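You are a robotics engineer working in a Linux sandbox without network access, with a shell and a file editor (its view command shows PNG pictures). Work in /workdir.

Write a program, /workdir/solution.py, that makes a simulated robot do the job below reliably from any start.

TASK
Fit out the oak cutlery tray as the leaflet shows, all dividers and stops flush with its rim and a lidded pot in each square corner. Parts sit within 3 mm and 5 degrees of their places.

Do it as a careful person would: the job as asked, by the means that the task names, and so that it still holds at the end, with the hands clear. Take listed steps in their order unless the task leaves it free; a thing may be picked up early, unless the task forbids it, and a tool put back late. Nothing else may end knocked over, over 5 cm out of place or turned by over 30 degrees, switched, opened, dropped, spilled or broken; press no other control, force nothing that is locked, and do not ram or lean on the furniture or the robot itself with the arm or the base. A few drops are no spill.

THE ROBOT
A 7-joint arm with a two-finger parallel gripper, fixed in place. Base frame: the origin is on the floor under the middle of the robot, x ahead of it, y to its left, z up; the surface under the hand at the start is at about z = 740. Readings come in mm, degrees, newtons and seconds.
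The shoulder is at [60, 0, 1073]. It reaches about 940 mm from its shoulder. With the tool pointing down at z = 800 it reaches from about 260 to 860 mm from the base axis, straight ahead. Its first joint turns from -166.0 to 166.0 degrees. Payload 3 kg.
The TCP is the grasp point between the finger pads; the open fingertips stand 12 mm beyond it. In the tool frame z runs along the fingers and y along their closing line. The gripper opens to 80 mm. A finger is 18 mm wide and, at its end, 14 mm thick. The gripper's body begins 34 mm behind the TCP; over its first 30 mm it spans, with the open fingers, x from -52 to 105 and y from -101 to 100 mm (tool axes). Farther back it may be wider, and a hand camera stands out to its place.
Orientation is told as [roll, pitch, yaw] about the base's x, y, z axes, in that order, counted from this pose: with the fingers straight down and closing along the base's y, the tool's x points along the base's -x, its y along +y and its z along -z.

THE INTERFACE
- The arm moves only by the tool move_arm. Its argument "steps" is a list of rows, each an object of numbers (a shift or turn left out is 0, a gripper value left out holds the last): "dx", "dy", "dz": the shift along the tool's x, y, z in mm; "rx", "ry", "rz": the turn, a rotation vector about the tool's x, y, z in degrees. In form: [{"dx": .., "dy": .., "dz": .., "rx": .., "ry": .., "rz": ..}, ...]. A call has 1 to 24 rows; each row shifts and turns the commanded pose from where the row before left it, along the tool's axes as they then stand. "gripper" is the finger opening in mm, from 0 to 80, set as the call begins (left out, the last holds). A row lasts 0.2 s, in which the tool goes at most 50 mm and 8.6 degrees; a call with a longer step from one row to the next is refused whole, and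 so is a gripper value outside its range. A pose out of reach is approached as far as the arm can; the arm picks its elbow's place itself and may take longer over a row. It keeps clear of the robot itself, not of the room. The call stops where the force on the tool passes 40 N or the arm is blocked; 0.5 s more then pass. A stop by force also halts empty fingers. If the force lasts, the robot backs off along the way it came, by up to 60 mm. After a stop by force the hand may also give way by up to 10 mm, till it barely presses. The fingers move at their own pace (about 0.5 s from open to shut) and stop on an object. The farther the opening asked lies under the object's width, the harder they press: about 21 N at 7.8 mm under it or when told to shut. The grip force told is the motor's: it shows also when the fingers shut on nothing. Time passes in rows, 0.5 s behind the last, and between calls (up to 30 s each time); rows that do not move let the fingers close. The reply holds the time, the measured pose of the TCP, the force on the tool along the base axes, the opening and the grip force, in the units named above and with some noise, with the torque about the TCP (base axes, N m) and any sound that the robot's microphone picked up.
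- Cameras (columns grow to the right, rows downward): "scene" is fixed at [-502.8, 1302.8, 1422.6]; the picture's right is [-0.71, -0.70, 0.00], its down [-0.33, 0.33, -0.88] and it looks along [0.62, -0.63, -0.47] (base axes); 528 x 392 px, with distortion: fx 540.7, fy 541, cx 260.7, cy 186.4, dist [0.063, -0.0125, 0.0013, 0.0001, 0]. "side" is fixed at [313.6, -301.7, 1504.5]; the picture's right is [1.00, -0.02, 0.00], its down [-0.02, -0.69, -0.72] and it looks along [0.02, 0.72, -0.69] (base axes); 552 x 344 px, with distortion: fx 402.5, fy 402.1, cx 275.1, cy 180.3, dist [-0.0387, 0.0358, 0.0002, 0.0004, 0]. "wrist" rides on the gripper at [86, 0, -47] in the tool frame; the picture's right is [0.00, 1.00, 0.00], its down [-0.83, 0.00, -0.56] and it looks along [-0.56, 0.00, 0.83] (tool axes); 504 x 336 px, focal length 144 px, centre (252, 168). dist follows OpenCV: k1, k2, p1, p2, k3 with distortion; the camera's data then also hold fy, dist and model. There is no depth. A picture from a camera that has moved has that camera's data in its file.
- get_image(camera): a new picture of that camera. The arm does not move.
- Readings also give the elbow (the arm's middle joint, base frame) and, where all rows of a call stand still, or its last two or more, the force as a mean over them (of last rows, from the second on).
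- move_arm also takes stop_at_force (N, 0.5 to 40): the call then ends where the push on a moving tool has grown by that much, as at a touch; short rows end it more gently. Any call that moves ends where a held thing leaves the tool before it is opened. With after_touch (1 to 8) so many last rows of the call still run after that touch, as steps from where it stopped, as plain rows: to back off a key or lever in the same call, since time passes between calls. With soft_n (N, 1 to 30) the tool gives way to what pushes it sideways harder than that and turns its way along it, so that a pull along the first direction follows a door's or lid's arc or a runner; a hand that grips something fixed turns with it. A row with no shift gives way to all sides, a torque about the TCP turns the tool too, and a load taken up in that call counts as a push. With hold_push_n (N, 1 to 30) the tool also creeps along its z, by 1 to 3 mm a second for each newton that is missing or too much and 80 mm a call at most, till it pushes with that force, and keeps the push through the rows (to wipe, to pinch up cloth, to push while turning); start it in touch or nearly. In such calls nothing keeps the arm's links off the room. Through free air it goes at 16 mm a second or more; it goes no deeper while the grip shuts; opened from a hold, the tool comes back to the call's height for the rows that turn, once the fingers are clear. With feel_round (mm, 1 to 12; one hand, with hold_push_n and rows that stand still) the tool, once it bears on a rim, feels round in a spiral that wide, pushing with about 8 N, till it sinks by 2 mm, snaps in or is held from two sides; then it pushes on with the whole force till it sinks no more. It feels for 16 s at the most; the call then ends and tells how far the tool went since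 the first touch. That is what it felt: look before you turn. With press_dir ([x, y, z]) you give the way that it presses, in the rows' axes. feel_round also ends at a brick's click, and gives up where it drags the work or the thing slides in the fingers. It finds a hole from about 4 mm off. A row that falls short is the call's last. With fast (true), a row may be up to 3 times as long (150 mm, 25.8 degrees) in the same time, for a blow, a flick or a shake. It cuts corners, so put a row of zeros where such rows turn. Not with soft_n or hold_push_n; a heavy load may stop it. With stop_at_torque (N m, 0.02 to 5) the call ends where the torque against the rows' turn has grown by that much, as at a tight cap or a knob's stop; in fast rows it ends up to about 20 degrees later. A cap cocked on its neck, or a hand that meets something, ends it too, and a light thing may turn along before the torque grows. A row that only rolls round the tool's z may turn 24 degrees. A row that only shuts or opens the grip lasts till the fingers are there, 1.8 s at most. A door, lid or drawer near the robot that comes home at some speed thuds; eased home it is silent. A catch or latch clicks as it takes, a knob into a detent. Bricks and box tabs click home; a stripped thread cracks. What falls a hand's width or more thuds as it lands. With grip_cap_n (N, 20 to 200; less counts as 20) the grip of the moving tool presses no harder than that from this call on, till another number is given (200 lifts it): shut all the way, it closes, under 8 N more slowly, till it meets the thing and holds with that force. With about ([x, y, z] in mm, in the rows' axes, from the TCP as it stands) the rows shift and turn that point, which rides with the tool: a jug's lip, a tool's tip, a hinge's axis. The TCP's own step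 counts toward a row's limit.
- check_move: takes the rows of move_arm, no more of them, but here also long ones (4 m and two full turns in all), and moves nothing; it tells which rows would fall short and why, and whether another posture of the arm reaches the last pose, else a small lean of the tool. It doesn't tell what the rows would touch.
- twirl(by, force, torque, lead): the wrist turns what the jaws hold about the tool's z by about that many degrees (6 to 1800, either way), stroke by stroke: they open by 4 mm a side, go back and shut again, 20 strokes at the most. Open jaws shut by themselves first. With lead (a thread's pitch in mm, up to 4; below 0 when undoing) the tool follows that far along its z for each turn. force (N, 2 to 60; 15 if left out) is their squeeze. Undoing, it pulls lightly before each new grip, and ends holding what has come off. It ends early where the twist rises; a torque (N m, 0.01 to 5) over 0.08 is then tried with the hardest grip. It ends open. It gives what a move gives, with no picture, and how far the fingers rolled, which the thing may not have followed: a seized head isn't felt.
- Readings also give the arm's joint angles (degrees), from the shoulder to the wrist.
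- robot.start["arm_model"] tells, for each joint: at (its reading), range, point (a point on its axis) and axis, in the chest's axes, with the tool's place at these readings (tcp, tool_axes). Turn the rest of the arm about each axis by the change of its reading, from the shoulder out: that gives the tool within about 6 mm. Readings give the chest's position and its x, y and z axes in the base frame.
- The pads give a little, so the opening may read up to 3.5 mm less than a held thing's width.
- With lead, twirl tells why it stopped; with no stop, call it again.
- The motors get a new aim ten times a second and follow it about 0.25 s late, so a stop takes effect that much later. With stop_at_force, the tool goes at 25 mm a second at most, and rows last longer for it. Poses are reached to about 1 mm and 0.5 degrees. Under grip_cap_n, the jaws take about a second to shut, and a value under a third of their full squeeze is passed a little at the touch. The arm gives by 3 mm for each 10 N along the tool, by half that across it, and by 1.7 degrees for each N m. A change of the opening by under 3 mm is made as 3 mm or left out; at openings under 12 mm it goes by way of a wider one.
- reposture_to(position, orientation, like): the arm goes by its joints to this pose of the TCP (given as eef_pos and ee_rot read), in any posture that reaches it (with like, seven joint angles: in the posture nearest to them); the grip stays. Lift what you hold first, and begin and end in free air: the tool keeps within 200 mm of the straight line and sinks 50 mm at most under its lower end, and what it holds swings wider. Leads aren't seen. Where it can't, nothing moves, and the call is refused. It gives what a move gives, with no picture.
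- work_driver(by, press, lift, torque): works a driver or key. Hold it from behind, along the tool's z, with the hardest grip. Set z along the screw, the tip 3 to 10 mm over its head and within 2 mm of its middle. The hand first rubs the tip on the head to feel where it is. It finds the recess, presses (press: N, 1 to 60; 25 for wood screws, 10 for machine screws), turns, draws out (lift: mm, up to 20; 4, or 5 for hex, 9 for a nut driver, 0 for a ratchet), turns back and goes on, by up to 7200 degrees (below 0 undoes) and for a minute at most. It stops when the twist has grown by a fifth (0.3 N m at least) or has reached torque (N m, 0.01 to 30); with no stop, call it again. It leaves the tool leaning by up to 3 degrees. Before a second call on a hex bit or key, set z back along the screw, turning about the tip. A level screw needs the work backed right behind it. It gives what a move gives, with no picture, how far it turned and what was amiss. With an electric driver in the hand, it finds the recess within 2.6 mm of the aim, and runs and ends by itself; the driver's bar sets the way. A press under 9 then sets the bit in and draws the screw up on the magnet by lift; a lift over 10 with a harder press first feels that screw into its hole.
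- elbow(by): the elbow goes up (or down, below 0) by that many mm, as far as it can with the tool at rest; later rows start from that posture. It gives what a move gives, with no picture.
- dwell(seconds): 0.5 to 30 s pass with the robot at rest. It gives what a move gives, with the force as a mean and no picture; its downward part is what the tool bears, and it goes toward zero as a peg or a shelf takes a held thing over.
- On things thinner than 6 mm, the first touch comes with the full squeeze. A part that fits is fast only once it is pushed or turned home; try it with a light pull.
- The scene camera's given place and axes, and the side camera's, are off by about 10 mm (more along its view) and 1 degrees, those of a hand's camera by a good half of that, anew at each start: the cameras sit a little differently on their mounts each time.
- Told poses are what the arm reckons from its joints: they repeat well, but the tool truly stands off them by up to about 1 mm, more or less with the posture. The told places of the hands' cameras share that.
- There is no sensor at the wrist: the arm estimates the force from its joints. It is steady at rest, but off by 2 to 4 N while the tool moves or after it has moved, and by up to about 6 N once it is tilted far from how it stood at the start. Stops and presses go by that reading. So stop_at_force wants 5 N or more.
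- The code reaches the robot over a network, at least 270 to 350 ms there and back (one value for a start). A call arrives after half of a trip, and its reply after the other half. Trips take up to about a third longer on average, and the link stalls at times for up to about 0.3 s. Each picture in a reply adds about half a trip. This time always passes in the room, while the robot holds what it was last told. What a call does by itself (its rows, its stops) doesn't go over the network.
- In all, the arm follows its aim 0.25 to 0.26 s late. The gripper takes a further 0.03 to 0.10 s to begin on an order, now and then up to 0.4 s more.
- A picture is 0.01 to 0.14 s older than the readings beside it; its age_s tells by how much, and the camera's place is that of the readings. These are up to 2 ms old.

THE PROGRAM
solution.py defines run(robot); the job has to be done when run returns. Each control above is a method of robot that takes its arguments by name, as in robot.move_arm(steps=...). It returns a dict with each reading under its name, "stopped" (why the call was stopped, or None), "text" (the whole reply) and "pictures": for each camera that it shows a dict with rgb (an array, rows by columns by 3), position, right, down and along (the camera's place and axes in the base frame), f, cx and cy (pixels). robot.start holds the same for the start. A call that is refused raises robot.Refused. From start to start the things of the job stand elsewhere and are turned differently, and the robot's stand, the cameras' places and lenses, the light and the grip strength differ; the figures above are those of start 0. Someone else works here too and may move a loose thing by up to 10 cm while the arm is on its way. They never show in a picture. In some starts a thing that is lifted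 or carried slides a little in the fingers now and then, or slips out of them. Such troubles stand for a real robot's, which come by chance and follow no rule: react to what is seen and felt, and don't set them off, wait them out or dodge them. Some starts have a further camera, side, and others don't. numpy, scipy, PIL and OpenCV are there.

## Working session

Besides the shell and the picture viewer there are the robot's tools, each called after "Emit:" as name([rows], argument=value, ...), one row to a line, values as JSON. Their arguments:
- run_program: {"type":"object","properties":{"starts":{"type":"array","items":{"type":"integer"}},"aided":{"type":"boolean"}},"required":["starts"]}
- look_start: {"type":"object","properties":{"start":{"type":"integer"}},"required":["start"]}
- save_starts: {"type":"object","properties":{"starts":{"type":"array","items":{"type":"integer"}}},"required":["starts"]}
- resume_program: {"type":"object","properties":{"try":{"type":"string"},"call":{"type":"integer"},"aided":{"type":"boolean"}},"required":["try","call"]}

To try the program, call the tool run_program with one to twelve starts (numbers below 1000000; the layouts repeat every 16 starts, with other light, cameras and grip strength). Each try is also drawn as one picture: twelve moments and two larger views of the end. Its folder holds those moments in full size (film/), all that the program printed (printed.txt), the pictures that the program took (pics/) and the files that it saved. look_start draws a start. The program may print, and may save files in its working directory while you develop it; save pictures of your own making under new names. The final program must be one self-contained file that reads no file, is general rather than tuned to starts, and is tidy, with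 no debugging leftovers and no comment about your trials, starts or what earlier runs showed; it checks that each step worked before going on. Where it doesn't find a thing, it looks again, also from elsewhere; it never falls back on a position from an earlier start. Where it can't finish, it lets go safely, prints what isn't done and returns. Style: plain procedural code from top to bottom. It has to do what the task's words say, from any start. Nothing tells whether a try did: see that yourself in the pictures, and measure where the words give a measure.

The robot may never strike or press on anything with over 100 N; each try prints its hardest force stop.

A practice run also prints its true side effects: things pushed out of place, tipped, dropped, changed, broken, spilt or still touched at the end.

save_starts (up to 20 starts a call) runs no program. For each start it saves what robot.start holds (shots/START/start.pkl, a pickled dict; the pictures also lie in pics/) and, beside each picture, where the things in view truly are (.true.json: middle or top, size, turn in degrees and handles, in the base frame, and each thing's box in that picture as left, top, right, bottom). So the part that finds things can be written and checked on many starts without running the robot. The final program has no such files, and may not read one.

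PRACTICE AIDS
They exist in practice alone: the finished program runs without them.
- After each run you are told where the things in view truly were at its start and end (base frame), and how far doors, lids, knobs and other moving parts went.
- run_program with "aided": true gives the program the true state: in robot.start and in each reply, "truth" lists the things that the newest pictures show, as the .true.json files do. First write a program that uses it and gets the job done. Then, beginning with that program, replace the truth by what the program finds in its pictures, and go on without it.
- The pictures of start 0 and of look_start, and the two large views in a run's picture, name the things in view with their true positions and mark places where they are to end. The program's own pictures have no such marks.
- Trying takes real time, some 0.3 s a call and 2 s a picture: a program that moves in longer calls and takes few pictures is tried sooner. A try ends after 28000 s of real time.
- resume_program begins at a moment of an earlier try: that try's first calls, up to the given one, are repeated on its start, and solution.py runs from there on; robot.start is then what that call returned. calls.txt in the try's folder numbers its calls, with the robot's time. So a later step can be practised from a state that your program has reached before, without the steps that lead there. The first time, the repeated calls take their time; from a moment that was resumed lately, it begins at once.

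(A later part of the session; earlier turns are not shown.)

```bash
cd /workdir/dev; cat e_survey.py f_again.py
```

```text
# ---------------------------------------------------------------- surveying the table

TABLE_PLAN = (620, 170, 10)


def spot_tray(robot, frame):
    """Looks at a place from above and gives the tray that fits best there, and the views."""
    frame = shift(*frame[:2, 3], TABLE) @ turn(z=bearing(frame))
    views = [look_from(robot, frame, -130, y, 340, 0) for y in (-220, 220, 0)]
    trays = [new_thing("tray", pose) for pose in guess_trays(views, 2)]
    return max(trays, key=lambda tray: fit_tray(tray, views[-1:], 24)), views


def circle(robot, centre, height, radius):
    frame = shift(*centre[:2, 3], TABLE) @ turn(z=bearing(centre))
    return [look_from(robot, frame @ turn(z=yaw), -radius, 0, height, 0) for yaw in (-80, 0, 90, 175)]


def find_tray(robot):
    """Finds the tray, and with it the hand camera's true mount and the table's colour."""
    pictures = robot.start["pictures"]
    views = [make_view(p, state["tool"] if name == "wrist" else None, state["opening"]) for name, p in pictures.items()]
    places = guess_trays(views, 1) + [turn(z=angle) @ shift(580) for angle in (0, 45, -45, 90, -90)]
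    for place in places:
        state["mount"] = np.eye(4)
        tray, views = spot_tray(robot, place)
        views += circle(robot, tray["pose"], 240, 125)
        support, agreeing = calibrate(tray, views)
        log("tray", support, agreeing, as_step(state["mount"]), as_step(tray["pose"]))  #D
        if support > 0.35 and agreeing > 0.7:
            orient_tray(tray, views)
            state.update({"tray": tray, "site": tray["pose"], "things": [tray], "least support": 0.64 * support})
            learn_table_colour(tray, views)
            return
    raise Setback("the tray is nowhere to be seen")


def slot_contrast(plank, views, x, side, rows, facing):
    """How far a slot-wide strip of a plank differs from the wood before and after it.

    rows are (y, z) places on the face whose normal is `facing`; side mirrors them.
    """
    points = np.array([[x + dx, y * side, z] for dx in (-11, -8, -1.5, 1.5, 8, 11) for y, z in rows])
    others, total, weights = [t for t in state["things"] if t is not plank], 0.0, 1e-3
    for view in views:
        warmth, light, seen = (a.reshape(3, 2, -1) for a in colours(view, carry(plank["pose"], points), others=others))
        clear, ray = seen.all((0, 1)), carry(inv(plank["pose"]), camera(view)[:3, 3]) - points.mean(0)
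        squarely = ray * [1, side, 1] @ facing / norm(ray)
        if clear.any() and squarely > 0.15:
            before, middle, after = np.stack([warmth, light], -1)[:, :, clear].mean((1, 2))
            weight = clear.sum() * squarely * (200 / norm(ray)) ** 4
            total, weights = total + weight * np.sqrt(max(0, (middle - before) @ (middle - after))), weights + weight
    return total / weights


def tell_dividers(robot, planks, kinds, views):
    """Turns the long dividers' frames so that the notch is at +x, and tells them apart by their grooves."""
    def notch(plank, x):
        return max(slot_contrast(plank, views, x, side, [(4, 15), (4, 17), (4, 19)], (0, 1, 0)) for side in (1, -1))

    def groove(plank, side):
        return (slot_contrast(plank, views, STOP_Y, side, [(4, z) for z in range(20, 42, 5)], (0, 1, 0))
                + slot_contrast(plank, views, STOP_Y, side, [(2.2, 43.8), (3, 43.5)], (0, 0, 1)))

    for plank in planks:
        log("notch", notch(plank, CROSS_Y), notch(plank, -CROSS_Y))  #D
        plank["pose"] = plank["pose"] @ turn(z=180 * (notch(plank, -CROSS_Y) > notch(plank, CROSS_Y)))
    views = views + [look_from(robot, plank["pose"], STOP_Y - 25, 0, 150, 0) for plank in planks]
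    marks = [{"plain": 0, "left": groove(p, 1) - groove(p, -1), "right": groove(p, -1) - groove(p, 1)} for p in planks]
    log("grooves", [(groove(p, 1), groove(p, -1)) for p in planks])  #D
    best = max(itertools.permutations(kinds, len(planks)), key=lambda order: sum(m[k] for m, k in zip(marks, order)))
    for plank, kind in zip(planks, best):
        plank["kind"] = kind


def map_table(views):
    """Notes where the table bears nothing but the listed parts."""
    points = plan_points(state["site"], *TABLE_PLAN)[0]
    in_sight = occupancy(points, views, lambda warmth, light: np.ones_like(warmth)) > 0.9
    under_parts = np.any([covers(thing, points, 25) for thing in known()], 0)
    state["bare table"] = under_parts | (in_sight & (occupancy(points, views, not_table) < 0.4))


def survey(robot):
    """Looks over the table on both sides of the tray and lists the parts."""
    frame = state["site"]
    state["views"] = views = [look_from(robot, frame, x, y, 250, yaw) for x, y, yaw in (
        (560, -70, 180), (480, 120, 180), (300, 110, 180), (400, -40, 180), (470, -170, 90), (320, -170, 90),
        (170, -170, 90), (-160, -140, 90), (-300, -170, 90), (-450, -120, 90), (-300, 60, 180), (-140, 60, 180))]
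    racks = []
    for kind, count in (("cross", 1), ("plain", 4), ("pot", 2), ("stop", 2), ("lid", 2)):
        found = find_parts(kind, count, views, frame @ shift(0, 70), 620, 280)
        for part in found if kind in HALF_LENGTH else ():
            yaw = heading(frame) + wrap(heading(inv(frame) @ part["pose"]) - 45, 180) + 45
            racks.append(new_thing(kind + " rack", shift(*part["pose"][:2, 3], TABLE) @ turn(z=yaw)))
        if kind == "plain":
            tell_dividers(robot, found, ("plain", *LONG), views)
    learn_colours(views)
    state["things"] += racks
    map_table(views)
    log([(t["kind"], round(heading(inv(frame) @ placed(t)))) for t in state["things"]])  #D

# ---------------------------------------------------------------- finding things again

BLURS, DIRECTIONS = (6.0, 3.0, 1.5, 0.8), 12
SHADES = ((0.7, 0.0), (0.2, 0.45), (0.1, 0.9))
SIDES = [np.eye(4), turn(x=180), turn(x=90), turn(x=-90), turn(y=90), turn(y=-90)]


def find_tray_again(robot):
    """Finds the tray near where it was; what is in it has gone with it."""
    tray = state["tray"]
    found, views = spot_tray(robot, tray["pose"])
    found["pose"] = found["pose"] @ turn(z=180 * (abs(heading(inv(tray["pose"]) @ found["pose"])) > 90))
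    views += circle(robot, found["pose"], 240, 125)
    fits = []
    for pose in (tray["pose"], found["pose"]):
        tray["pose"] = shift(*pose[:2, 3], TABLE) @ turn(z=heading(pose))
        fits.append((fit_tray(tray, views, 12), tray["pose"]))
    support, tray["pose"] = max(fits, key=lambda fit: fit[0])
    log("tray again", [(s, as_step(p)) for s, p in fits])  #D
    if support < state["least support"]:
        raise Setback("the tray is nowhere to be seen")
    tray["lost"] = False


def palette(warmth, light):
    """How common each colour is among these."""
    counts = np.histogram2d(light, warmth, 60, [[-4, 2], [-1.5, 1.5]])[0]
    return cv2.GaussianBlur(counts / max(counts.sum(), 1), (0, 0), sigmaX=0.9, sigmaY=2.0).astype(np.float32)


def learn_colours(views):
    """Keeps the palette of each kind of part, in the light and in the shade."""
    for kind in {thing["kind"] for thing in known(state["tray"])}:
        found = [np.zeros((0, 2))]
        for part, view in itertools.product([thing for thing in known() if thing["kind"] == kind], views):
            if steep(view, part["pose"][:3, 3], 60):
                warmth, light, seen = colours(view, carry(part["pose"], edge_samples(kind)["inner"]), others=known(part))
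                found.append(np.c_[warmth, light][seen])
        warmth, light = np.concatenate(found).T
        state["palettes"][kind] = sum(share * palette(warmth, light - shade) for share, shade in SHADES)


def colour_evidence(view, kind, labels):
    """How much more each pixel's colour speaks for the part than for what should be seen there (-1 to 1).

    labels tell the pixels of the known things apart; 0 is the table, and -1 what lies beyond it.
    """
    warmth, light = tones(view["rgb"])
    bins, usual = np.dstack([(warmth + 1.5) * 20, (light + 4) * 10]) - 0.5, np.zeros(labels.shape)
    for label in np.unique(labels):
        same = labels == max(label, 0)
        usual[labels == label] = sample(palette(warmth[same], light[same]), bins[labels == label])
    own = sample(state["palettes"][kind], bins) if kind in state["palettes"] else 1e-3
    return np.tanh(np.log((own + 1e-4) / (usual + 1e-3)) / 2)


def stray_edges(view):
    """The picture's edges that no known thing accounts for, by blur and direction."""
    logs = np.log(view["rgb"] + 8)
    gx, gy = (cv2.Sobel(logs, -1, *order, scale=1 / 4) for order in ((1, 0), (0, 1)))
    xx, yy, xy = ((a * b).sum(2) for a, b in ((gx, gx), (gy, gy), (gx, gy)))
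    strength, angle = np.sqrt(xx + yy), np.arctan2(2 * xy, xx - yy) / 2
    uv, across = np.dstack(np.indices(angle.shape)[::-1]), np.dstack([np.cos(angle), np.sin(angle)])
    ridge = (strength >= sample(strength, uv + across)) & (strength > sample(strength, uv - across))
    edges = ridge * strength ** 2 / (strength ** 2 + 0.2 ** 2)
    lines = [outline(thing, view) for thing in known()]
    spots, normals = (np.concatenate([line[key] for line in lines]) for key in ("uv", "normal"))
    maps = []
    for direction in np.arange(DIRECTIONS) * np.pi / DIRECTIONS:
        normal = np.array([np.cos(direction), np.sin(direction)])
        own = (edges * np.abs(across @ normal) ** 30).astype(np.float32)
        for spot in spots[np.abs(normals @ normal) > 0.9]:
            ends = [np.rint(16 * (spot + side * normal[::-1] * [-3, 3])).astype(int).tolist() for side in (-1, 1)]
            cv2.line(own, *ends, 0.0, 2, shift=4)
        maps.append([2.5 * blur * (cv2.GaussianBlur(own, (0, 0), blur) - cv2.GaussianBlur(own, (0, 0), 3 * blur + 3))
                     for blur in BLURS])
    return np.tanh(np.swapaxes(maps, 0, 1))


def clues(view, kind):
    """What a picture tells of a part in an unknown pose, and the depth from which on it would be hidden."""
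    uv = np.dstack(np.indices(view["rgb"].shape[:2])[::-1])[::2, ::2]
    rays = np.dstack([(uv - view["centre"]) / view["focal"], np.ones(uv.shape[:2])])
    eye, points = camera(view)[:3, 3], carry(camera(view), rays.reshape(-1, 3))
    hits = [first_hit(placed(thing), SHAPES[thing["kind"]]["boxes"], eye, points, -0.5) for thing in known()]
    hits = np.array([np.full(len(points), 1e6), first_hit(view["tool"], hand_boxes(view["opening"]), eye, points, 3.0), *hits])
    below = eye + (points - eye) * (eye[2] - TABLE) / np.maximum(eye[2] - points[:, 2:], 1e-3)
    beyond = (np.abs(carry(inv(state["site"]), below)[:, :2]) > [620, 180]).any(1) & (hits.argmin(0) == 0)
    depth, labels = (cv2.resize(np.float32(values).reshape(uv.shape[:2]), view["rgb"].shape[1::-1], interpolation=cv2.INTER_NEAREST)
                     for values in (hits.min(0), hits.argmin(0) - beyond))
    return {"view": view, "depth": depth, "edges": stray_edges(view), "colour": colour_evidence(view, kind, labels)}


@functools.lru_cache(None)
def edge_samples(kind):
    """Some 120 of a shape's edge points, evenly spread, and points a little inside them. A lid's knob counts too."""
    keys, shape = ("point", "along", "face_a", "face_b"), SHAPES[kind]
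    table = np.stack([shape[key] for key in keys], 1)[::len(shape["point"]) // 120]
    if kind == "lid":
        rim = np.array([[KNOB / 2, 0, LID_TOP], [0, 1, 0], [1, 0, 0], [0, 0, 1]])
        table = np.concatenate([table, [carry(turn(z=angle), rim) for angle in range(0, 360, 12)]])
    samples = dict(zip(keys, table.astype(np.float32).swapaxes(0, 1)))
    return {**samples, "inner": samples["point"] - 2.5 * (samples["face_a"] + samples["face_b"])}


def carry_all(poses, points):
    return points @ poses[:, :3, :3].transpose(0, 2, 1) + poses[:, None, :3, 3]


def likeness(kind, poses, all_clues, heights, level):
    """How well a part in each of the poses accounts for the pictures, without sinking into anything.

    What seems to lie behind the tray counts for less, as it may be a drawing in the leaflet.
    """
    shape, poses = edge_samples(kind), poses.astype(np.float32)
    point, inner, score = shape["point"], shape["inner"], np.zeros(len(poses))
    for clue in all_clues:
        view = clue["view"]
        to_camera = inv(camera(view)).astype(np.float32) @ poses
        eye = -(to_camera[:, None, :3, 3] @ to_camera[:, :3, :3])[:, 0]
        facing = np.any([eye @ face.T > (point * face).sum(1) for face in (shape["face_a"], shape["face_b"])], 0)
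        q, d = carry_all(to_camera, point), shape["along"] @ to_camera[:, :3, :3].transpose(0, 2, 1)
        angle = np.arctan2(q[..., 0] * d[..., 2] - d[..., 0] * q[..., 2], d[..., 1] * q[..., 2] - q[..., 1] * d[..., 2])
        direction = np.rint(angle * DIRECTIONS / np.pi).astype(int) % DIRECTIONS
        for at, image, weight in ((q, None, 1.0), (carry_all(to_camera, inner[::2]), clue["colour"], 0.5)):
            u, v = np.moveaxis(np.rint(at[..., :2] / np.maximum(at[..., 2:], 1) * view["focal"] + view["centre"]).astype(int), -1, 0)
            seen = (u > 0) & (u < clue["depth"].shape[1]) & (v > 0) & (v < clue["depth"].shape[0])
            u, v = u * seen, v * seen
            seen &= at[..., 2] < clue["depth"][v, u]
            values = facing * clue["edges"][level][direction, v, u] if image is None else image[v, u]
            score += weight * (values * seen).sum(1) / len(point) / len(all_clues)
    room = clearance(heights, carry_all(poses, inner))
    x, y, _ = carry(inv(state["site"]), carry_all(poses, bounds(kind)).mean(1)).T
    astray = ((np.abs(x) > 720) | (np.abs(y - 70) > 280)) + 0.1 * ((np.abs(x) < 320) & (y > 150))
    return score + np.clip(room, -10, 0).mean(1) / 10 - np.maximum(0, room.min(1) - 22) / 100 - astray


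def scatter(kind, pose, spread, count, heights, random):
    """Poses in which a part that was last known at `pose` might have come to rest."""
    middle, scale = bounds(kind).mean(0), random.choice([0.15, 0.5, 1, 1.5], (count, 1))
    sides = np.array([side[:3, :3] for side in SIDES])[random.choice(6, count, p=[0.3, 0.1, 0.2, 0.2, 0.1, 0.1])]
    tilts = random.normal(size=(count, 3)) * [25, 600 / extent(kind)[0] + 8, 0] * random.choice([0, 0.4, 1], (count, 1))
    yaws = heading(pose) + random.normal(size=(count, 1)) * (20 + spread / 3 + 2000 / extent(kind)[0]) * scale
    poses = np.tile(np.eye(4), (count, 1, 1))
    poses[:, :3, :3] = (Rotation.from_euler("z", yaws, degrees=True) * Rotation.from_rotvec(tilts, degrees=True)).as_matrix() @ sides
    poses[:, :3, 3] = carry(pose, middle) + random.normal(size=(count, 3)) * spread * scale - poses[:, :3, :3] @ middle
    room = clearance(heights, carry_all(poses, edge_samples(kind)["point"])).min(1)
    poses[:, 2, 3] += random.uniform(0, 18, count) * random.choice([0, 1], count) - room
    return poses


def jitter(kind, poses, size, random):
    """The poses, each changed at random by about `size` mm."""
    middle, (x, y, z) = bounds(kind).mean(0), extent(kind) / 2
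    scale = np.r_[1 + x / 60, 1, 1, np.degrees(1 / np.array([max(y, z), x, x]))]
    steps = random.normal(size=(len(poses), 6)) * size * scale * random.choice([0.1, 1], (len(poses), 6))
    change = np.tile(np.eye(4), (len(poses), 1, 1))
    change[:, :3, :3] = Rotation.from_rotvec(steps[:, 3:], degrees=True).as_matrix()
    change[:, :3, 3] = steps[:, :3] + middle - change[:, :3, :3] @ middle
    return poses @ change


def distinct(kind, poses, scores, count):
    """The best poses and their scores; of those that take up about the same space, only one."""
    ends, best = carry_all(poses, corners(bounds(kind))), []
    spaces, left = np.c_[ends.min(1), ends.max(1)], np.argsort(-scores)[:20 * count]
    while len(left) and len(best) < count:
        best.append(left[0])
        left = left[np.abs(spaces[left] - spaces[left[0]]).max(1) > 4]
    return poses[best], scores[best]


def variants(kind):
    """The turns that leave a part's bulk in place."""
    middle = np.array([0, 0, (LID_PLUG + LID_PLATE) / 2]) if kind == "lid" else bounds(kind).mean(0)
    turns = {"pot": SIDES, "lid": SIDES[:2]}.get(kind, SIDES[:2] + [turn(y=180), turn(z=180)])
    return [shift(*middle) @ pose @ shift(*-middle) for pose in turns]


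def face_colours(part, views, face, points):
    """Warmth and brightness of points on a face (a frame with z outward), from the views that show them."""
    found = [np.zeros((0, 2))]
    for view in views:
        eye = carry(inv(face), camera(view)[:3, 3])
        warmth, light, seen = colours(view, carry(face, points), others=known(part))
        found.append(np.c_[warmth, light][seen & (eye[2] > 0.2 * norm(eye))])
    return np.concatenate(found).T


def hollow(pot, views):
    """How much darker the pot's opening looks than its outside; a middling value if it is out of sight."""
    faces = [placed(pot) @ shift(z=POT / 2) @ side @ shift(z=POT / 2) for side in SIDES]
    points = lattice(span(25, 6.25), span(25, 6.25), [0])
    inside = face_colours(pot, views, faces[0], points[np.abs(points).max(1) < 15])[1]
    outside = np.concatenate([face_colours(pot, views, face, points[np.abs(points).max(1) > 24])[1] for face in faces])
    return np.median(outside) - np.median(inside) if len(inside) > 10 else 0.5


def knob(lid, views):
    """How much the end of the lid's knob looks like brass; a middling value if it is out of sight."""
    warmth, light = face_colours(lid, views, placed(lid) @ shift(z=LID_TOP - 3), lattice(span(2, 2), span(2, 2), [0]))
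    return np.clip(np.minimum(brass(warmth, light), 2 * light + 3), 0, 1).mean() if light.size else 0.5


def right_way_round(part, views):
    """How well the details suit the part's pose: a pot's hollow, a lid's knob, a divider's notches."""
    def notch(x, heights):
        return max(slot_contrast(part, views, x, side, [(4, z) for z in heights], (0, 1, 0)) for side in (1, -1))

    kind, below, above = part["kind"], (7, 12, 15, 18), (26, 29, 32, 37)
    if kind in LONG:
        return notch(CROSS_Y, below) - notch(CROSS_Y, above)
    if kind == "cross":
        return sum(notch(x, above) - notch(x, below) for x in LANES)
    return part["pose"][2, 2] if kind == "stop" else {"pot": hollow, "lid": knob}[kind](part, views)


def fit_variants(part, pose, views):
    """Fits the part at about that pose, the way round that its details show; gives the support and the pose."""
    def fit():
        return refine(part, views, (2, 2, 2, 3, 3, 3), (2, 2, 1.5, 1.5))

    part["pose"], ways = pose, []
    if part["kind"] != "pot":
        fit()
    for way in [part["pose"] @ variant for variant in variants(part["kind"])]:
        part["pose"] = way
        ways.append((right_way_round(part, views), way))
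    part["pose"] = max(ways, key=lambda way: way[0])[1]
    return fit(), part["pose"]


def locate(part, views, spread):
    """Searches the pictures for a lost part in any pose; tells whether it is found."""
    kind, random = part["kind"], state["random"]
    all_clues, heights = [clues(view, kind) for view in views], relief(known(part), cv2.erode)
    poses = scatter(kind, part["pose"], spread, 24000, heights, random)
    falls = np.array([shift(z=-depth) @ part["pose"] for depth in range(0, 90, 2)])
    falls = np.concatenate([falls, jitter(kind, np.repeat(falls, 30, 0), 4, random)])
    for level, (count, size) in enumerate(((500, 9), (240, 5), (90, 2.5), (30, 1.2))):
        poses = np.concatenate([poses, falls])
        scores = np.concatenate([likeness(kind, some, all_clues, heights, level) for some in np.array_split(poses, 10)])
        poses, scores = distinct(kind, poses, scores, count)
        for _ in range(6 + 3 * level):
            trials = jitter(kind, np.repeat(poses, 6, 0), size, random)
            results = likeness(kind, trials, all_clues, heights, level).reshape(-1, 6)
            better = np.flatnonzero(results.max(1) > scores)
            poses[better], scores[better] = trials[6 * better + results[better].argmax(1)], results[better].max(1)
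    fits = [(score, *fit_variants(part, pose, views)) for pose, score in zip(*distinct(kind, poses, scores, 8))]
    score, support, part["pose"] = max(fits, key=lambda fit: fit[0] + fit[1] / 4)
    log("   locate", [score], support, [(f[0], f[1]) for f in fits])  #D
    return support > state["least support"] and score + (support - state["least support"]) / 4 > 0.07


def find_again(robot, part):
    """Looks around the place where the part was lost, then farther afield, then on both sides of the tray."""
    def middle():
        return part["pose"] @ shift(*bounds(part["kind"]).mean(0))

    part.update(on="table", pose=placed(part))
    last, tall = part["pose"], top(part) - TABLE + 90
    rise(robot, 20)
    sides = [(state["site"] @ shift(x), 300, 150) for x in (380, -380)]
    for place, height, spread in [(last, 220, 50), (last, 320, 150)] + sides:
        part["pose"] = place
        views = circle(robot, middle(), max(height, tall), 0.55 * height)
        log("again", part["kind"], views[0]["n"], as_step(place))  #D
        state["snapshots"] = state.get("snapshots", []) + [snapshot(part, views)]  #D
        found = locate(part, views, spread)
        if spread > 50 or norm((part["pose"] - place)[:2, 3]) > 80:
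            place = middle()
            views = circle(robot, place, max(220, top(part) - TABLE + 90), 120)
            state["snapshots"].append(snapshot(part, views))  #D
            found = locate(part, views, 20) and norm((middle() - place)[:2, 3]) < 80
        log("found", found, as_step(part["pose"]), "up", part["pose"][2, 2], versus_truth(robot, part))  #D
        if found:
            if norm((part["pose"] - last)[:3, 3]) > 10:
                part["failed grips"] = []
            part["lost"] = False
            return
    part["pose"] = last
    raise Setback("it is nowhere to be seen")
```

```bash
cd /workdir/dev; cat g_plan.py
```

```text
# ---------------------------------------------------------------- choosing grips

CELL, PLAN_HALF = 2.0, 1200.0


def relief(things, grow=cv2.dilate):
    """A plan of the heights of these things, each grown a little."""
    heights = np.full((int(2 * PLAN_HALF / CELL),) * 2, TABLE, np.float32)
    blocks = [carry(placed(thing), corners(block)) for thing in things for block in SHAPES[thing["kind"]]["boxes"]]
    for points in sorted(blocks, key=lambda points: points[:, 2].max()):
        cells = np.rint((points[:, :2] + PLAN_HALF) / CELL).astype(np.int32)
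        cv2.fillConvexPoly(heights, cv2.convexHull(cells), points[:, 2].max())
    return grow(heights, np.ones((3, 3)))


def clearance(heights, points):
    """How high each point stands over the plan."""
    return points[..., 2] - sample(heights, (points[..., :2] + PLAN_HALF) / CELL, cv2.INTER_NEAREST)


@functools.lru_cache(None)
def hand_points(opening):
    """Points on the outside of the hand."""
    points = [FOREARM_END]
    for low, high in (*hand_boxes(opening), *CAMERA_AND_WRIST):
        grid = lattice(*[np.linspace(a, b, int((b - a) / (10 if high[2] > -50 else 30)) + 2) for a, b in zip(low, high)])
        points.append(grid[((grid == low) | (grid == high)).any(1)])
    return np.concatenate(points)


def lowest(tool, opening):
    return carry(tool, hand_points(round(opening)))[:, 2].min()


def new_grip(point, approach, closing, width, cost, final):
    """A way to hold a part, with the fingertips at that point of its frame.

    A final grip is one with which the part can be fitted in. The fingers come to the pose "entry";
    where that differs from "pose", the part is turned as they close.
    """
    pose = shift(*point - 12 * approach)
    pose[:3, :3] = np.c_[np.cross(closing, approach), closing, approach]
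    return {"pose": pose, "entry": pose, "width": width, "opening": width + 14, "cost": cost, "final": final}


def side_grips(kind):
    """Grips on two opposite faces, from all round and at several depths and places."""
    low, high = SHAPES[kind]["boxes"][0] if kind == "lid" else bounds(kind)
    # A divider is best held where the camera just sees its end or its outer notch.
    camera_x, best, others = (inv(state["camera to tool"]) @ state["mount"])[0, 3], 0.0, ()
    if kind in LONG:
        best, others = camera_x - 18 - HALF_LENGTH[kind], (-124, -110, -90, -60, -15, 10, 30, 50, 90, 110, 124)
    elif kind == "cross":
        best, others = max(-17.0, camera_x - 4 + LANES[0]), (-152, -135, -118, -79, -52, 17, 52, 79, 118, 135, 152)
    elif kind == "stop":
        others = (-22, 22)
    axes = [axis for axis in range(3) if high[axis] - low[axis] < 66 and (axis < 2 or kind in HALF_LENGTH)]
    depths = (24, 13, 6.5) if kind in HALF_LENGTH else (16, 9, 6)
    for axis, sign, angle, along, depth in itertools.product(axes, (1, -1), range(0, 360, 15), (best, *others), depths):
        if along != best and (axis == 0 or angle % 45):
            continue
        closing = np.eye(3)[axis] * sign
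        approach = turn(*closing * angle)[:3, :3] @ ([0, 1, 0] if axis == 2 else [0, 0, -1])
        anchor = (low + high) / 2 + [along * (sign if kind == "cross" else 1), 0, 0]
        entry = np.min(np.where(approach > 0, anchor - low, high - anchor) / np.maximum(np.abs(approach), 1e-9))
        final = angle == 0 and kind != "lid" and (axis == 1 or kind == "pot") and (sign > 0 or kind not in LONG)
        final = final and abs(along) < high[0] - 15
        cost = (depths[0] - depth) / 3 + abs(along - best * final) / 15 + (5 if along != best and final else 0)
        yield new_grip(anchor + min(depth - entry, entry + 7) * approach, approach, closing, high[axis] - low[axis], cost, final)


def knob_grips():
    slants = [(pitch, 1.3 + 9 * abs(np.sin(np.radians(pitch)))) for pitch in range(-45, 46, 15)] + [(0, 7.0)]
    for yaw, (pitch, height) in itertools.product(range(0, 360, 15), slants):
        _, closing, approach = (turn(z=yaw) @ FINGERS_DOWN @ turn(y=pitch))[:3, :3].T
        point = np.array([0, 0, LID_PLATE + height]) + 5 * approach * [1, 1, 0]
        yield new_grip(point, approach, closing, KNOB, height - 4, pitch == 0)


def askew(grip, kind):
    """Grips like this one on a plank that leans. One taken by its faces is righted, one taken by its edges is not."""
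    section = lattice([0], span(4, 1), np.arange(PLANK + 1))
    by_faces, depth = grip["width"] < 10, 12 - carry(inv(grip["pose"]), section)[:, 2].min()
    if abs(grip["pose"][0, 0]) < 0.99 or by_faces != (depth > 10):
        return
    for angle in (-45, -30, -15, 15, 30, 45) if by_faces else (-24, -12, 12, 24):
        entry = grip["pose"] @ turn(x=angle)
        _, across, deep = carry(inv(entry), section).T
        tips = deep.min() + depth if by_faces else max(deep[across.argmin()], deep[across.argmax()]) + 4
        across = across[deep < tips + 1]
        entry = entry @ shift(0, (across.min() + across.max()) / 2, tips - 12)
        held_so = {} if by_faces else {"pose": entry, "width": np.ptp(across)}
        yield {**grip, **held_so, "entry": entry, "opening": np.ptp(across) + 13, "cost": grip["cost"] + 2 + abs(angle) / 4}


@functools.lru_cache(None)
def grips(kind):
    """All grips in which only the finger pads meet the part, each also with the fingers opened less wide."""
    found = [*side_grips(kind), *(knob_grips() if kind == "lid" else ())]
    found += [other for grip in found if kind in HALF_LENGTH for other in askew(grip, kind)]
    found = [grip for grip in found
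             if not within(SHAPES[kind]["boxes"], carry(grip["entry"], hand_points(round(grip["opening"])))).any()]
    return [{**grip, "opening": grip["opening"] - less, "cost": grip["cost"] + cost}
            for less, cost in ((0, 0), (7, 3), (10, 12)) for grip in found]


def hand_cost(tool, opening, heights):
    """The cost of bringing the hand to that pose along its fingers; infinite where it can't get there."""
    back = tool @ shift(z=-50)
    cost = lean(tool) / 15 + max(strain(tool), strain(back))
    if cost == np.inf:
        return cost
    points = hand_points(round(opening))
    room = min(clearance(heights, carry(at, points)).min() for at in (tool, tool @ shift(z=-20), back))
    return cost + max(0.0, 5 - room) if room > 1 else np.inf


def grip_cost(grip, pose, heights):
    return grip["cost"] + hand_cost(pose @ grip["entry"], grip["opening"], heights)


def mistrust(grip, part):
    """The cost of a grip for being like those that have failed on the part."""
    return sum(4 * (grip is failed) + 4 * (norm((grip["pose"] - failed["pose"])[:3, 3]) < 15)
               for failed in part["failed grips"] if failed["width"] == grip["width"])


def crowding(tool):
    """How much that isn't listed, such as the leaflet, seems to stand where the hand's body would be."""
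    body = carry(tool, lattice(np.linspace(-67, 120, 9), np.linspace(-116, 116, 11), [-28]))
    behind = carry(inv(state["site"]), body)[:, 1] > 180
    return occupancy(body[behind], state["views"], not_table).sum() / 3 if behind.any() else 0.0


def resting(kind, tipped):
    """The pose of a part that is turned so, with its middle over the origin and its lowest corner at that level."""
    points = np.concatenate([corners(block) for block in SHAPES[kind]["boxes"]])
    return shift(*-carry(tipped, bounds(kind).mean(0))[:2], -carry(tipped, points)[:, 2].min()) @ tipped


def stances(kind):
    """The ways in which a part may be set down at a spot, each with a cost for what is then left to do.

    A divider or stop is set down beside the rack: upright, or with its top edge on the rack's feet,
    or else so that it tips over and lies flat.
    """
    if kind in HALF_LENGTH:
        ways = [turn(z=yaw) for yaw in (90, -90)]
        ways += [way @ shift(z=PLANK) @ turn(x=180) for way in ways if kind == "stop"]
        propped = shift(PLANK / 2 - 11, 0, 4) @ turn(y=-90) @ shift(z=-PLANK / 2)
        wrong_way = turn(y=90 if kind == "stop" else 180)
        return ([(0, shift(14) @ way) for way in ways]
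                + [(26 - tilt / 4, shift(z=RACK_TOP) @ turn(y=tilt) @ propped @ way) for tilt in (0, 12, 24) for way in ways]
                + [(40, shift(16) @ resting(kind, turn(y=20) @ way @ wrong_way)) for way in ways])
    tilts = (15, 90) if kind == "pot" else (25, 40, 55, 70, 80, 145)
    tipped = [(tilt / 3 + 10 * (tilt >= 90), turn(z=yaw) @ turn(y=tilt) @ turn(z=-yaw))
              for tilt in tilts for yaw in (0, 90, 180, 270)]
    return [(cost, resting(kind, pose)) for cost, pose in [(0, np.eye(4))] + tipped]


def bench(along=0.0):
    """A frame on the table at the side of the cross divider's rack, with x pointing away from rack and tray."""
    for rack in state["things"]:
        if rack["kind"] == "cross rack":
            sides = [rack["pose"] @ shift(along) @ turn(z=yaw) @ shift(19) for yaw in (90, -90)]
            return max(sides, key=lambda side: norm((side - state["site"])[:2, 3]))
    raise Setback("there is no rack to set it down by")


def bench_places(part):
    """The places beside the rack for a divider or stop, the freest first.

    Each comes with the points that have to be clear for it, and the pots and lids that stand on them.
    """
    places = []
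    for along in {"cross": (26,), "stop": CROSS_FEET[::-1]}.get(part["kind"], (4,)):
        points = carry(bench(along), lattice(range(6, 66, 5), span(max(56, HALF_LENGTH[part["kind"]] + 4), 4), [0]))
        in_the_way = [thing for thing in loose_ware(part) if clearance(relief([thing]), points).min() < -1]
        places.append((bench(along), points, in_the_way))
    return sorted(places, key=lambda place: len(place[2]))


def free_spots(heights, keep_off):
    """Places on the table with room around them, each with a cost; none near the points `keep_off`."""
    points, size = plan_points(state["site"], *TABLE_PLAN)
    reach = norm(points[:, :2] - SHOULDER[:2], axis=1)
    free = state["bare table"] & (clearance(heights, points) > -1) & (reach < 800)
    for point in keep_off[::5]:
        free &= norm((points - point)[:, :2], axis=1) > 70
    free = np.pad(free.reshape(size), 1).astype(np.uint8)
    room = TABLE_PLAN[2] * cv2.distanceTransform(free, cv2.DIST_L2, 5)[1:-1, 1:-1].ravel()
    cost = np.where(room >= 45, np.maximum(0, 80 - room) / 8 + np.abs(reach - 540) / 60, np.inf)
    best = [i for i in set(peaks(-cost, points, 10, 50)) if cost[i] < np.inf]
    return [(cost[i], shift(*points[i]) @ turn(z=yaw)) for i in best for yaw in range(0, 360, 15)]


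def free_grips(part, *without):
    """The grips that the hand can get to, with their costs, the best first."""
    heights = relief(known(part, *without))
    options = [(grip_cost(grip, placed(part), heights) + mistrust(grip, part), grip) for grip in grips(part["kind"])]
    return sorted((option for option in options if option[0] < np.inf), key=lambda option: option[0])


def plan_move(part, options, keep_off=()):
    """Chooses one of the grips, and a pose on the table in which to set the part down for a better one."""
    kind, heights = part["kind"], relief(known(part))
    pairs = [(cost + left + lean(stance @ grip["pose"]) / 15, grip, stance)
             for cost, grip in options for left, stance in stances(kind)
             if lowest(stance @ grip["pose"], grip["opening"]) > 1]
    if kind in HALF_LENGTH:
        spots = [(0, spot) for spot, _, in_the_way in bench_places(part) if not in_the_way]
    else:
        spots = free_spots(heights, keep_off)
    spots = [(cost + norm((spot - placed(part))[:2, 3]) / 120, spot) for cost, spot in spots]
    best = np.inf, None, None
    for cost, grip, stance in sorted(pairs, key=lambda pair: pair[0])[:4000 // (len(spots) + 20)]:
        cost += crowding(placed(part) @ grip["entry"])
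        for spot_cost, spot in spots:
            if cost + spot_cost < best[0]:
                total = cost + spot_cost + hand_cost(spot @ stance @ grip["pose"], grip["width"] + 12, heights)
                if total < best[0]:
                    best = total, grip, spot @ stance
    log("   detour", len(pairs), len(spots), best[0], *([] if best[1] is None else [as_step(best[1]["pose"]), best[1]["width"], as_step(inv(state["site"]) @ best[2]), lean(placed(part) @ best[1]["entry"]), twist(placed(part) @ best[1]["entry"]), lean(best[2] @ best[1]["pose"]), twist(best[2] @ best[1]["pose"])]))  #D
    return best[1:]


def loose_ware(part):
    """The pots and lids on the table, but for this part."""
    return [thing for thing in known(part) if thing["kind"] in ("pot", "lid") and thing["on"] == "table"]


def neighbours(part):
    """The loose pots and lids near the part; first those whose going would free the most grips."""
    near = [thing for thing in loose_ware(part) if covers(part, thing["pose"][None, :3, 3], 110)[0]]
    return sorted(near, key=lambda thing: (-len(free_grips(part, thing)), norm((thing["pose"] - placed(part))[:2, 3])))


def plan_righting(part):
    """For a plank that leans on the rack's feet, top edge up: where the fingers start, and the slide that rights it."""
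    pose, outward = inv(bench()) @ placed(part), bench()[:3, 0]
    out, _, up = carry(pose, foot(part)).T
    if pose[0, 2] > -0.2 or pose[2, 2] < 0.2 or np.abs(out - 24).max() > 22 or up.max() > 12:
        return None
    middle = (inv(bench()) @ bench(1))[1, 3] * pose[1, 3]
    places = (-20, 5, -45, -70) if is_long(part["kind"]) else [x for x in CROSS_FEET if abs(x - middle) < 20]
    heights, slide, options = relief(known(part)), shift(*outward * -out.max()), [(np.inf, None)]
    for (rank, along), height, yaw in itertools.product(enumerate(places), (3, 7, 12), (0, 180)):
        tool = bench(along) @ shift(out.max() + 14.5, 0, height) @ turn(z=yaw) @ FINGERS_DOWN @ shift(z=-12)
        cost = hand_cost(tool, 0, heights) + hand_cost(shift(*outward * 3.5) @ slide @ tool, 0, heights)
        options.append((cost + height / 2 + rank, tool))
    cost, tool = min(options, key=lambda option: option[0])
    log("   righting", cost, out, pose[2, 2])  #D
    return (tool, slide) if cost < np.inf else None


def lengthwise(pose):
    """The turn about the vertical that goes with the pose's x."""
    return turn(z=np.degrees(np.arctan2(pose[1, 0], pose[0, 0])))


def presses(part):
    """Poses of the shut fingers on top of the part, each with a cost."""
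    kind, pose = part["kind"], placed(part)
    for along in np.unique(span(0.6, 0.3) * extent(kind)[0] / 2 * is_long(kind)):
        middle = carry(pose, bounds(kind).mean(0) + [along, 0, 0])
        depth = first_hit(pose, SHAPES[kind]["boxes"], middle + [0, 0, 400], middle[None], 0.0)[0]
        spot = shift(z=400 * (1 - min(depth, 1))) @ shift(*middle) @ lengthwise(pose)
        for yaw, (pitch, aside) in itertools.product(range(0, 360, 15), ((0, 0), (0, 6), (0, -6), (15, -9), (30, -9))):
            yield abs(along) / 15 + abs(aside) / 3, spot @ turn(z=yaw) @ FINGERS_DOWN @ turn(y=pitch) @ shift(-aside, 0, -12)


def pushes(part, side):
    """Poses of the shut fingers just off one end of the part, each with a cost."""
    pose, (low, high) = placed(part), bounds(part["kind"])
    face = carry(pose, lattice([side * high[0]], *np.linspace(low[1:], high[1:], 12).T))
    heights = np.linspace(face[:, 2].min() + 2, face[:, 2].max() - 4, 4)
    for (cost, height), yaw in itertools.product(enumerate(heights), (0, 90, 180, 270)):
        spot = shift(*face[face[:, 2] > height - 2, :2].mean(0), height) @ lengthwise(pose)
        yield cost, spot @ shift(side * (18 if yaw % 180 else 13)) @ turn(z=yaw) @ FINGERS_DOWN @ shift(z=-12)


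def laid_flat(part):
    """The pose in which the part would lie on the bare table, tipped onto its nearest face."""
    pose, middle = placed(part), bounds(part["kind"]).mean(0)
    axis = np.abs(pose[2, :3]).argmax()
    tipped = np.eye(4)
    tipped[:3, :3] = Rotation.align_vectors([0, 0, np.sign(pose[2, axis])], pose[:3, axis])[0].as_matrix() @ pose[:3, :3]
    return shift(*carry(pose, middle)[:2], TABLE + extent(part["kind"])[axis] / 2) @ tipped @ shift(*-middle)


def slides(part, angles, solid):
    """The slides that the part has room for, each with its angle to the part's length."""
    pose, inner = placed(part), edge_samples(part["kind"])["inner"]
    touching = np.minimum(clearance(solid, carry(pose, inner)), 0).sum()
    for angle in angles:
        for length in range(2, 130, 3):
            slide = shift(*(lengthwise(pose) @ turn(z=angle))[:3, 0] * length)
            body = carry(slide @ pose, inner)
            off_site = (np.abs(carry(inv(state["site"]), body.mean(0))[:2]) > [620, 140]).any()
            if off_site or np.minimum(clearance(solid, body), 0).sum() < touching - 25:
                break
            if length % 12 == 8 and length > 8:
                yield angle, slide


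def plan_slide(part, useless):
    """For a part that only useless grips reach, the best slide: its cost, where the fingers start, the slide, and whether they press.

    A part can be pushed at its ends, or pressed on and drawn along, which works best where it lies about level.
    """
    kind, pose, heights, solid = part["kind"], placed(part), relief(known(part)), relief(known(part), cv2.erode)
    level = np.abs(pose[2, :3]).max() > 0.93
    rest, options = laid_flat(part) if level else pose, []
    usable = [grip for grip in grips(kind)
              if lowest(rest @ grip["entry"], grip["opening"]) > TABLE + 1 and not any(grip is other for other in useless)]
    usable = sorted(usable, key=lambda grip: grip["cost"] + lean(rest @ grip["entry"]) / 15)[::len(usable) // 200 + 1]
    for angle, slide in slides(part, np.arange(0, 360, 22.5 if level else 90), solid):
        lying = carry(slide @ rest, edge_samples(kind)["inner"])
        lift = (lying[:, 2].min() - TABLE - clearance(solid, lying).min()) * level
        end = shift(z=lift) @ slide @ rest
        costs = sorted(grip_cost(grip, end, heights) + 10 * (not grip["final"]) for grip in usable)
        cost = np.minimum((costs + [60] * 4)[:4], 60).mean() + 3 * np.clip(lift - FLOOR, 0, 10)
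        options.append((cost + crowding(shift(z=30) @ end) + norm(slide[:3, 3]) / 20, angle, slide))
    on_top = [(cost + (3 if level else 15), tool, True) for cost, tool in presses(part) if hand_cost(tool, 0, heights) < np.inf]
    log("   slides", len(usable), len(options), len(on_top), sorted((round(o[0]), o[1]) for o in options)[:4])  #D
    for cost, angle, slide in sorted(options, key=lambda option: option[0]):
        at_end = [(*push, False) for push in pushes(part, 1 if angle else -1) if angle % 180 == 0]
        stages = [as_pose(as_step(slide) * share) for share in np.linspace(0, 1, 6)]
        ways = [(extra + max(hand_cost(stage @ tool, 0, heights) for stage in stages), tool, pressing)
                for extra, tool, pressing in on_top + at_end]
        extra, tool, pressing = min(ways, key=lambda way: way[0], default=(np.inf, None, False))
        if extra < np.inf:
            return cost, tool, slide, pressing
    return np.inf, None, None, False
```

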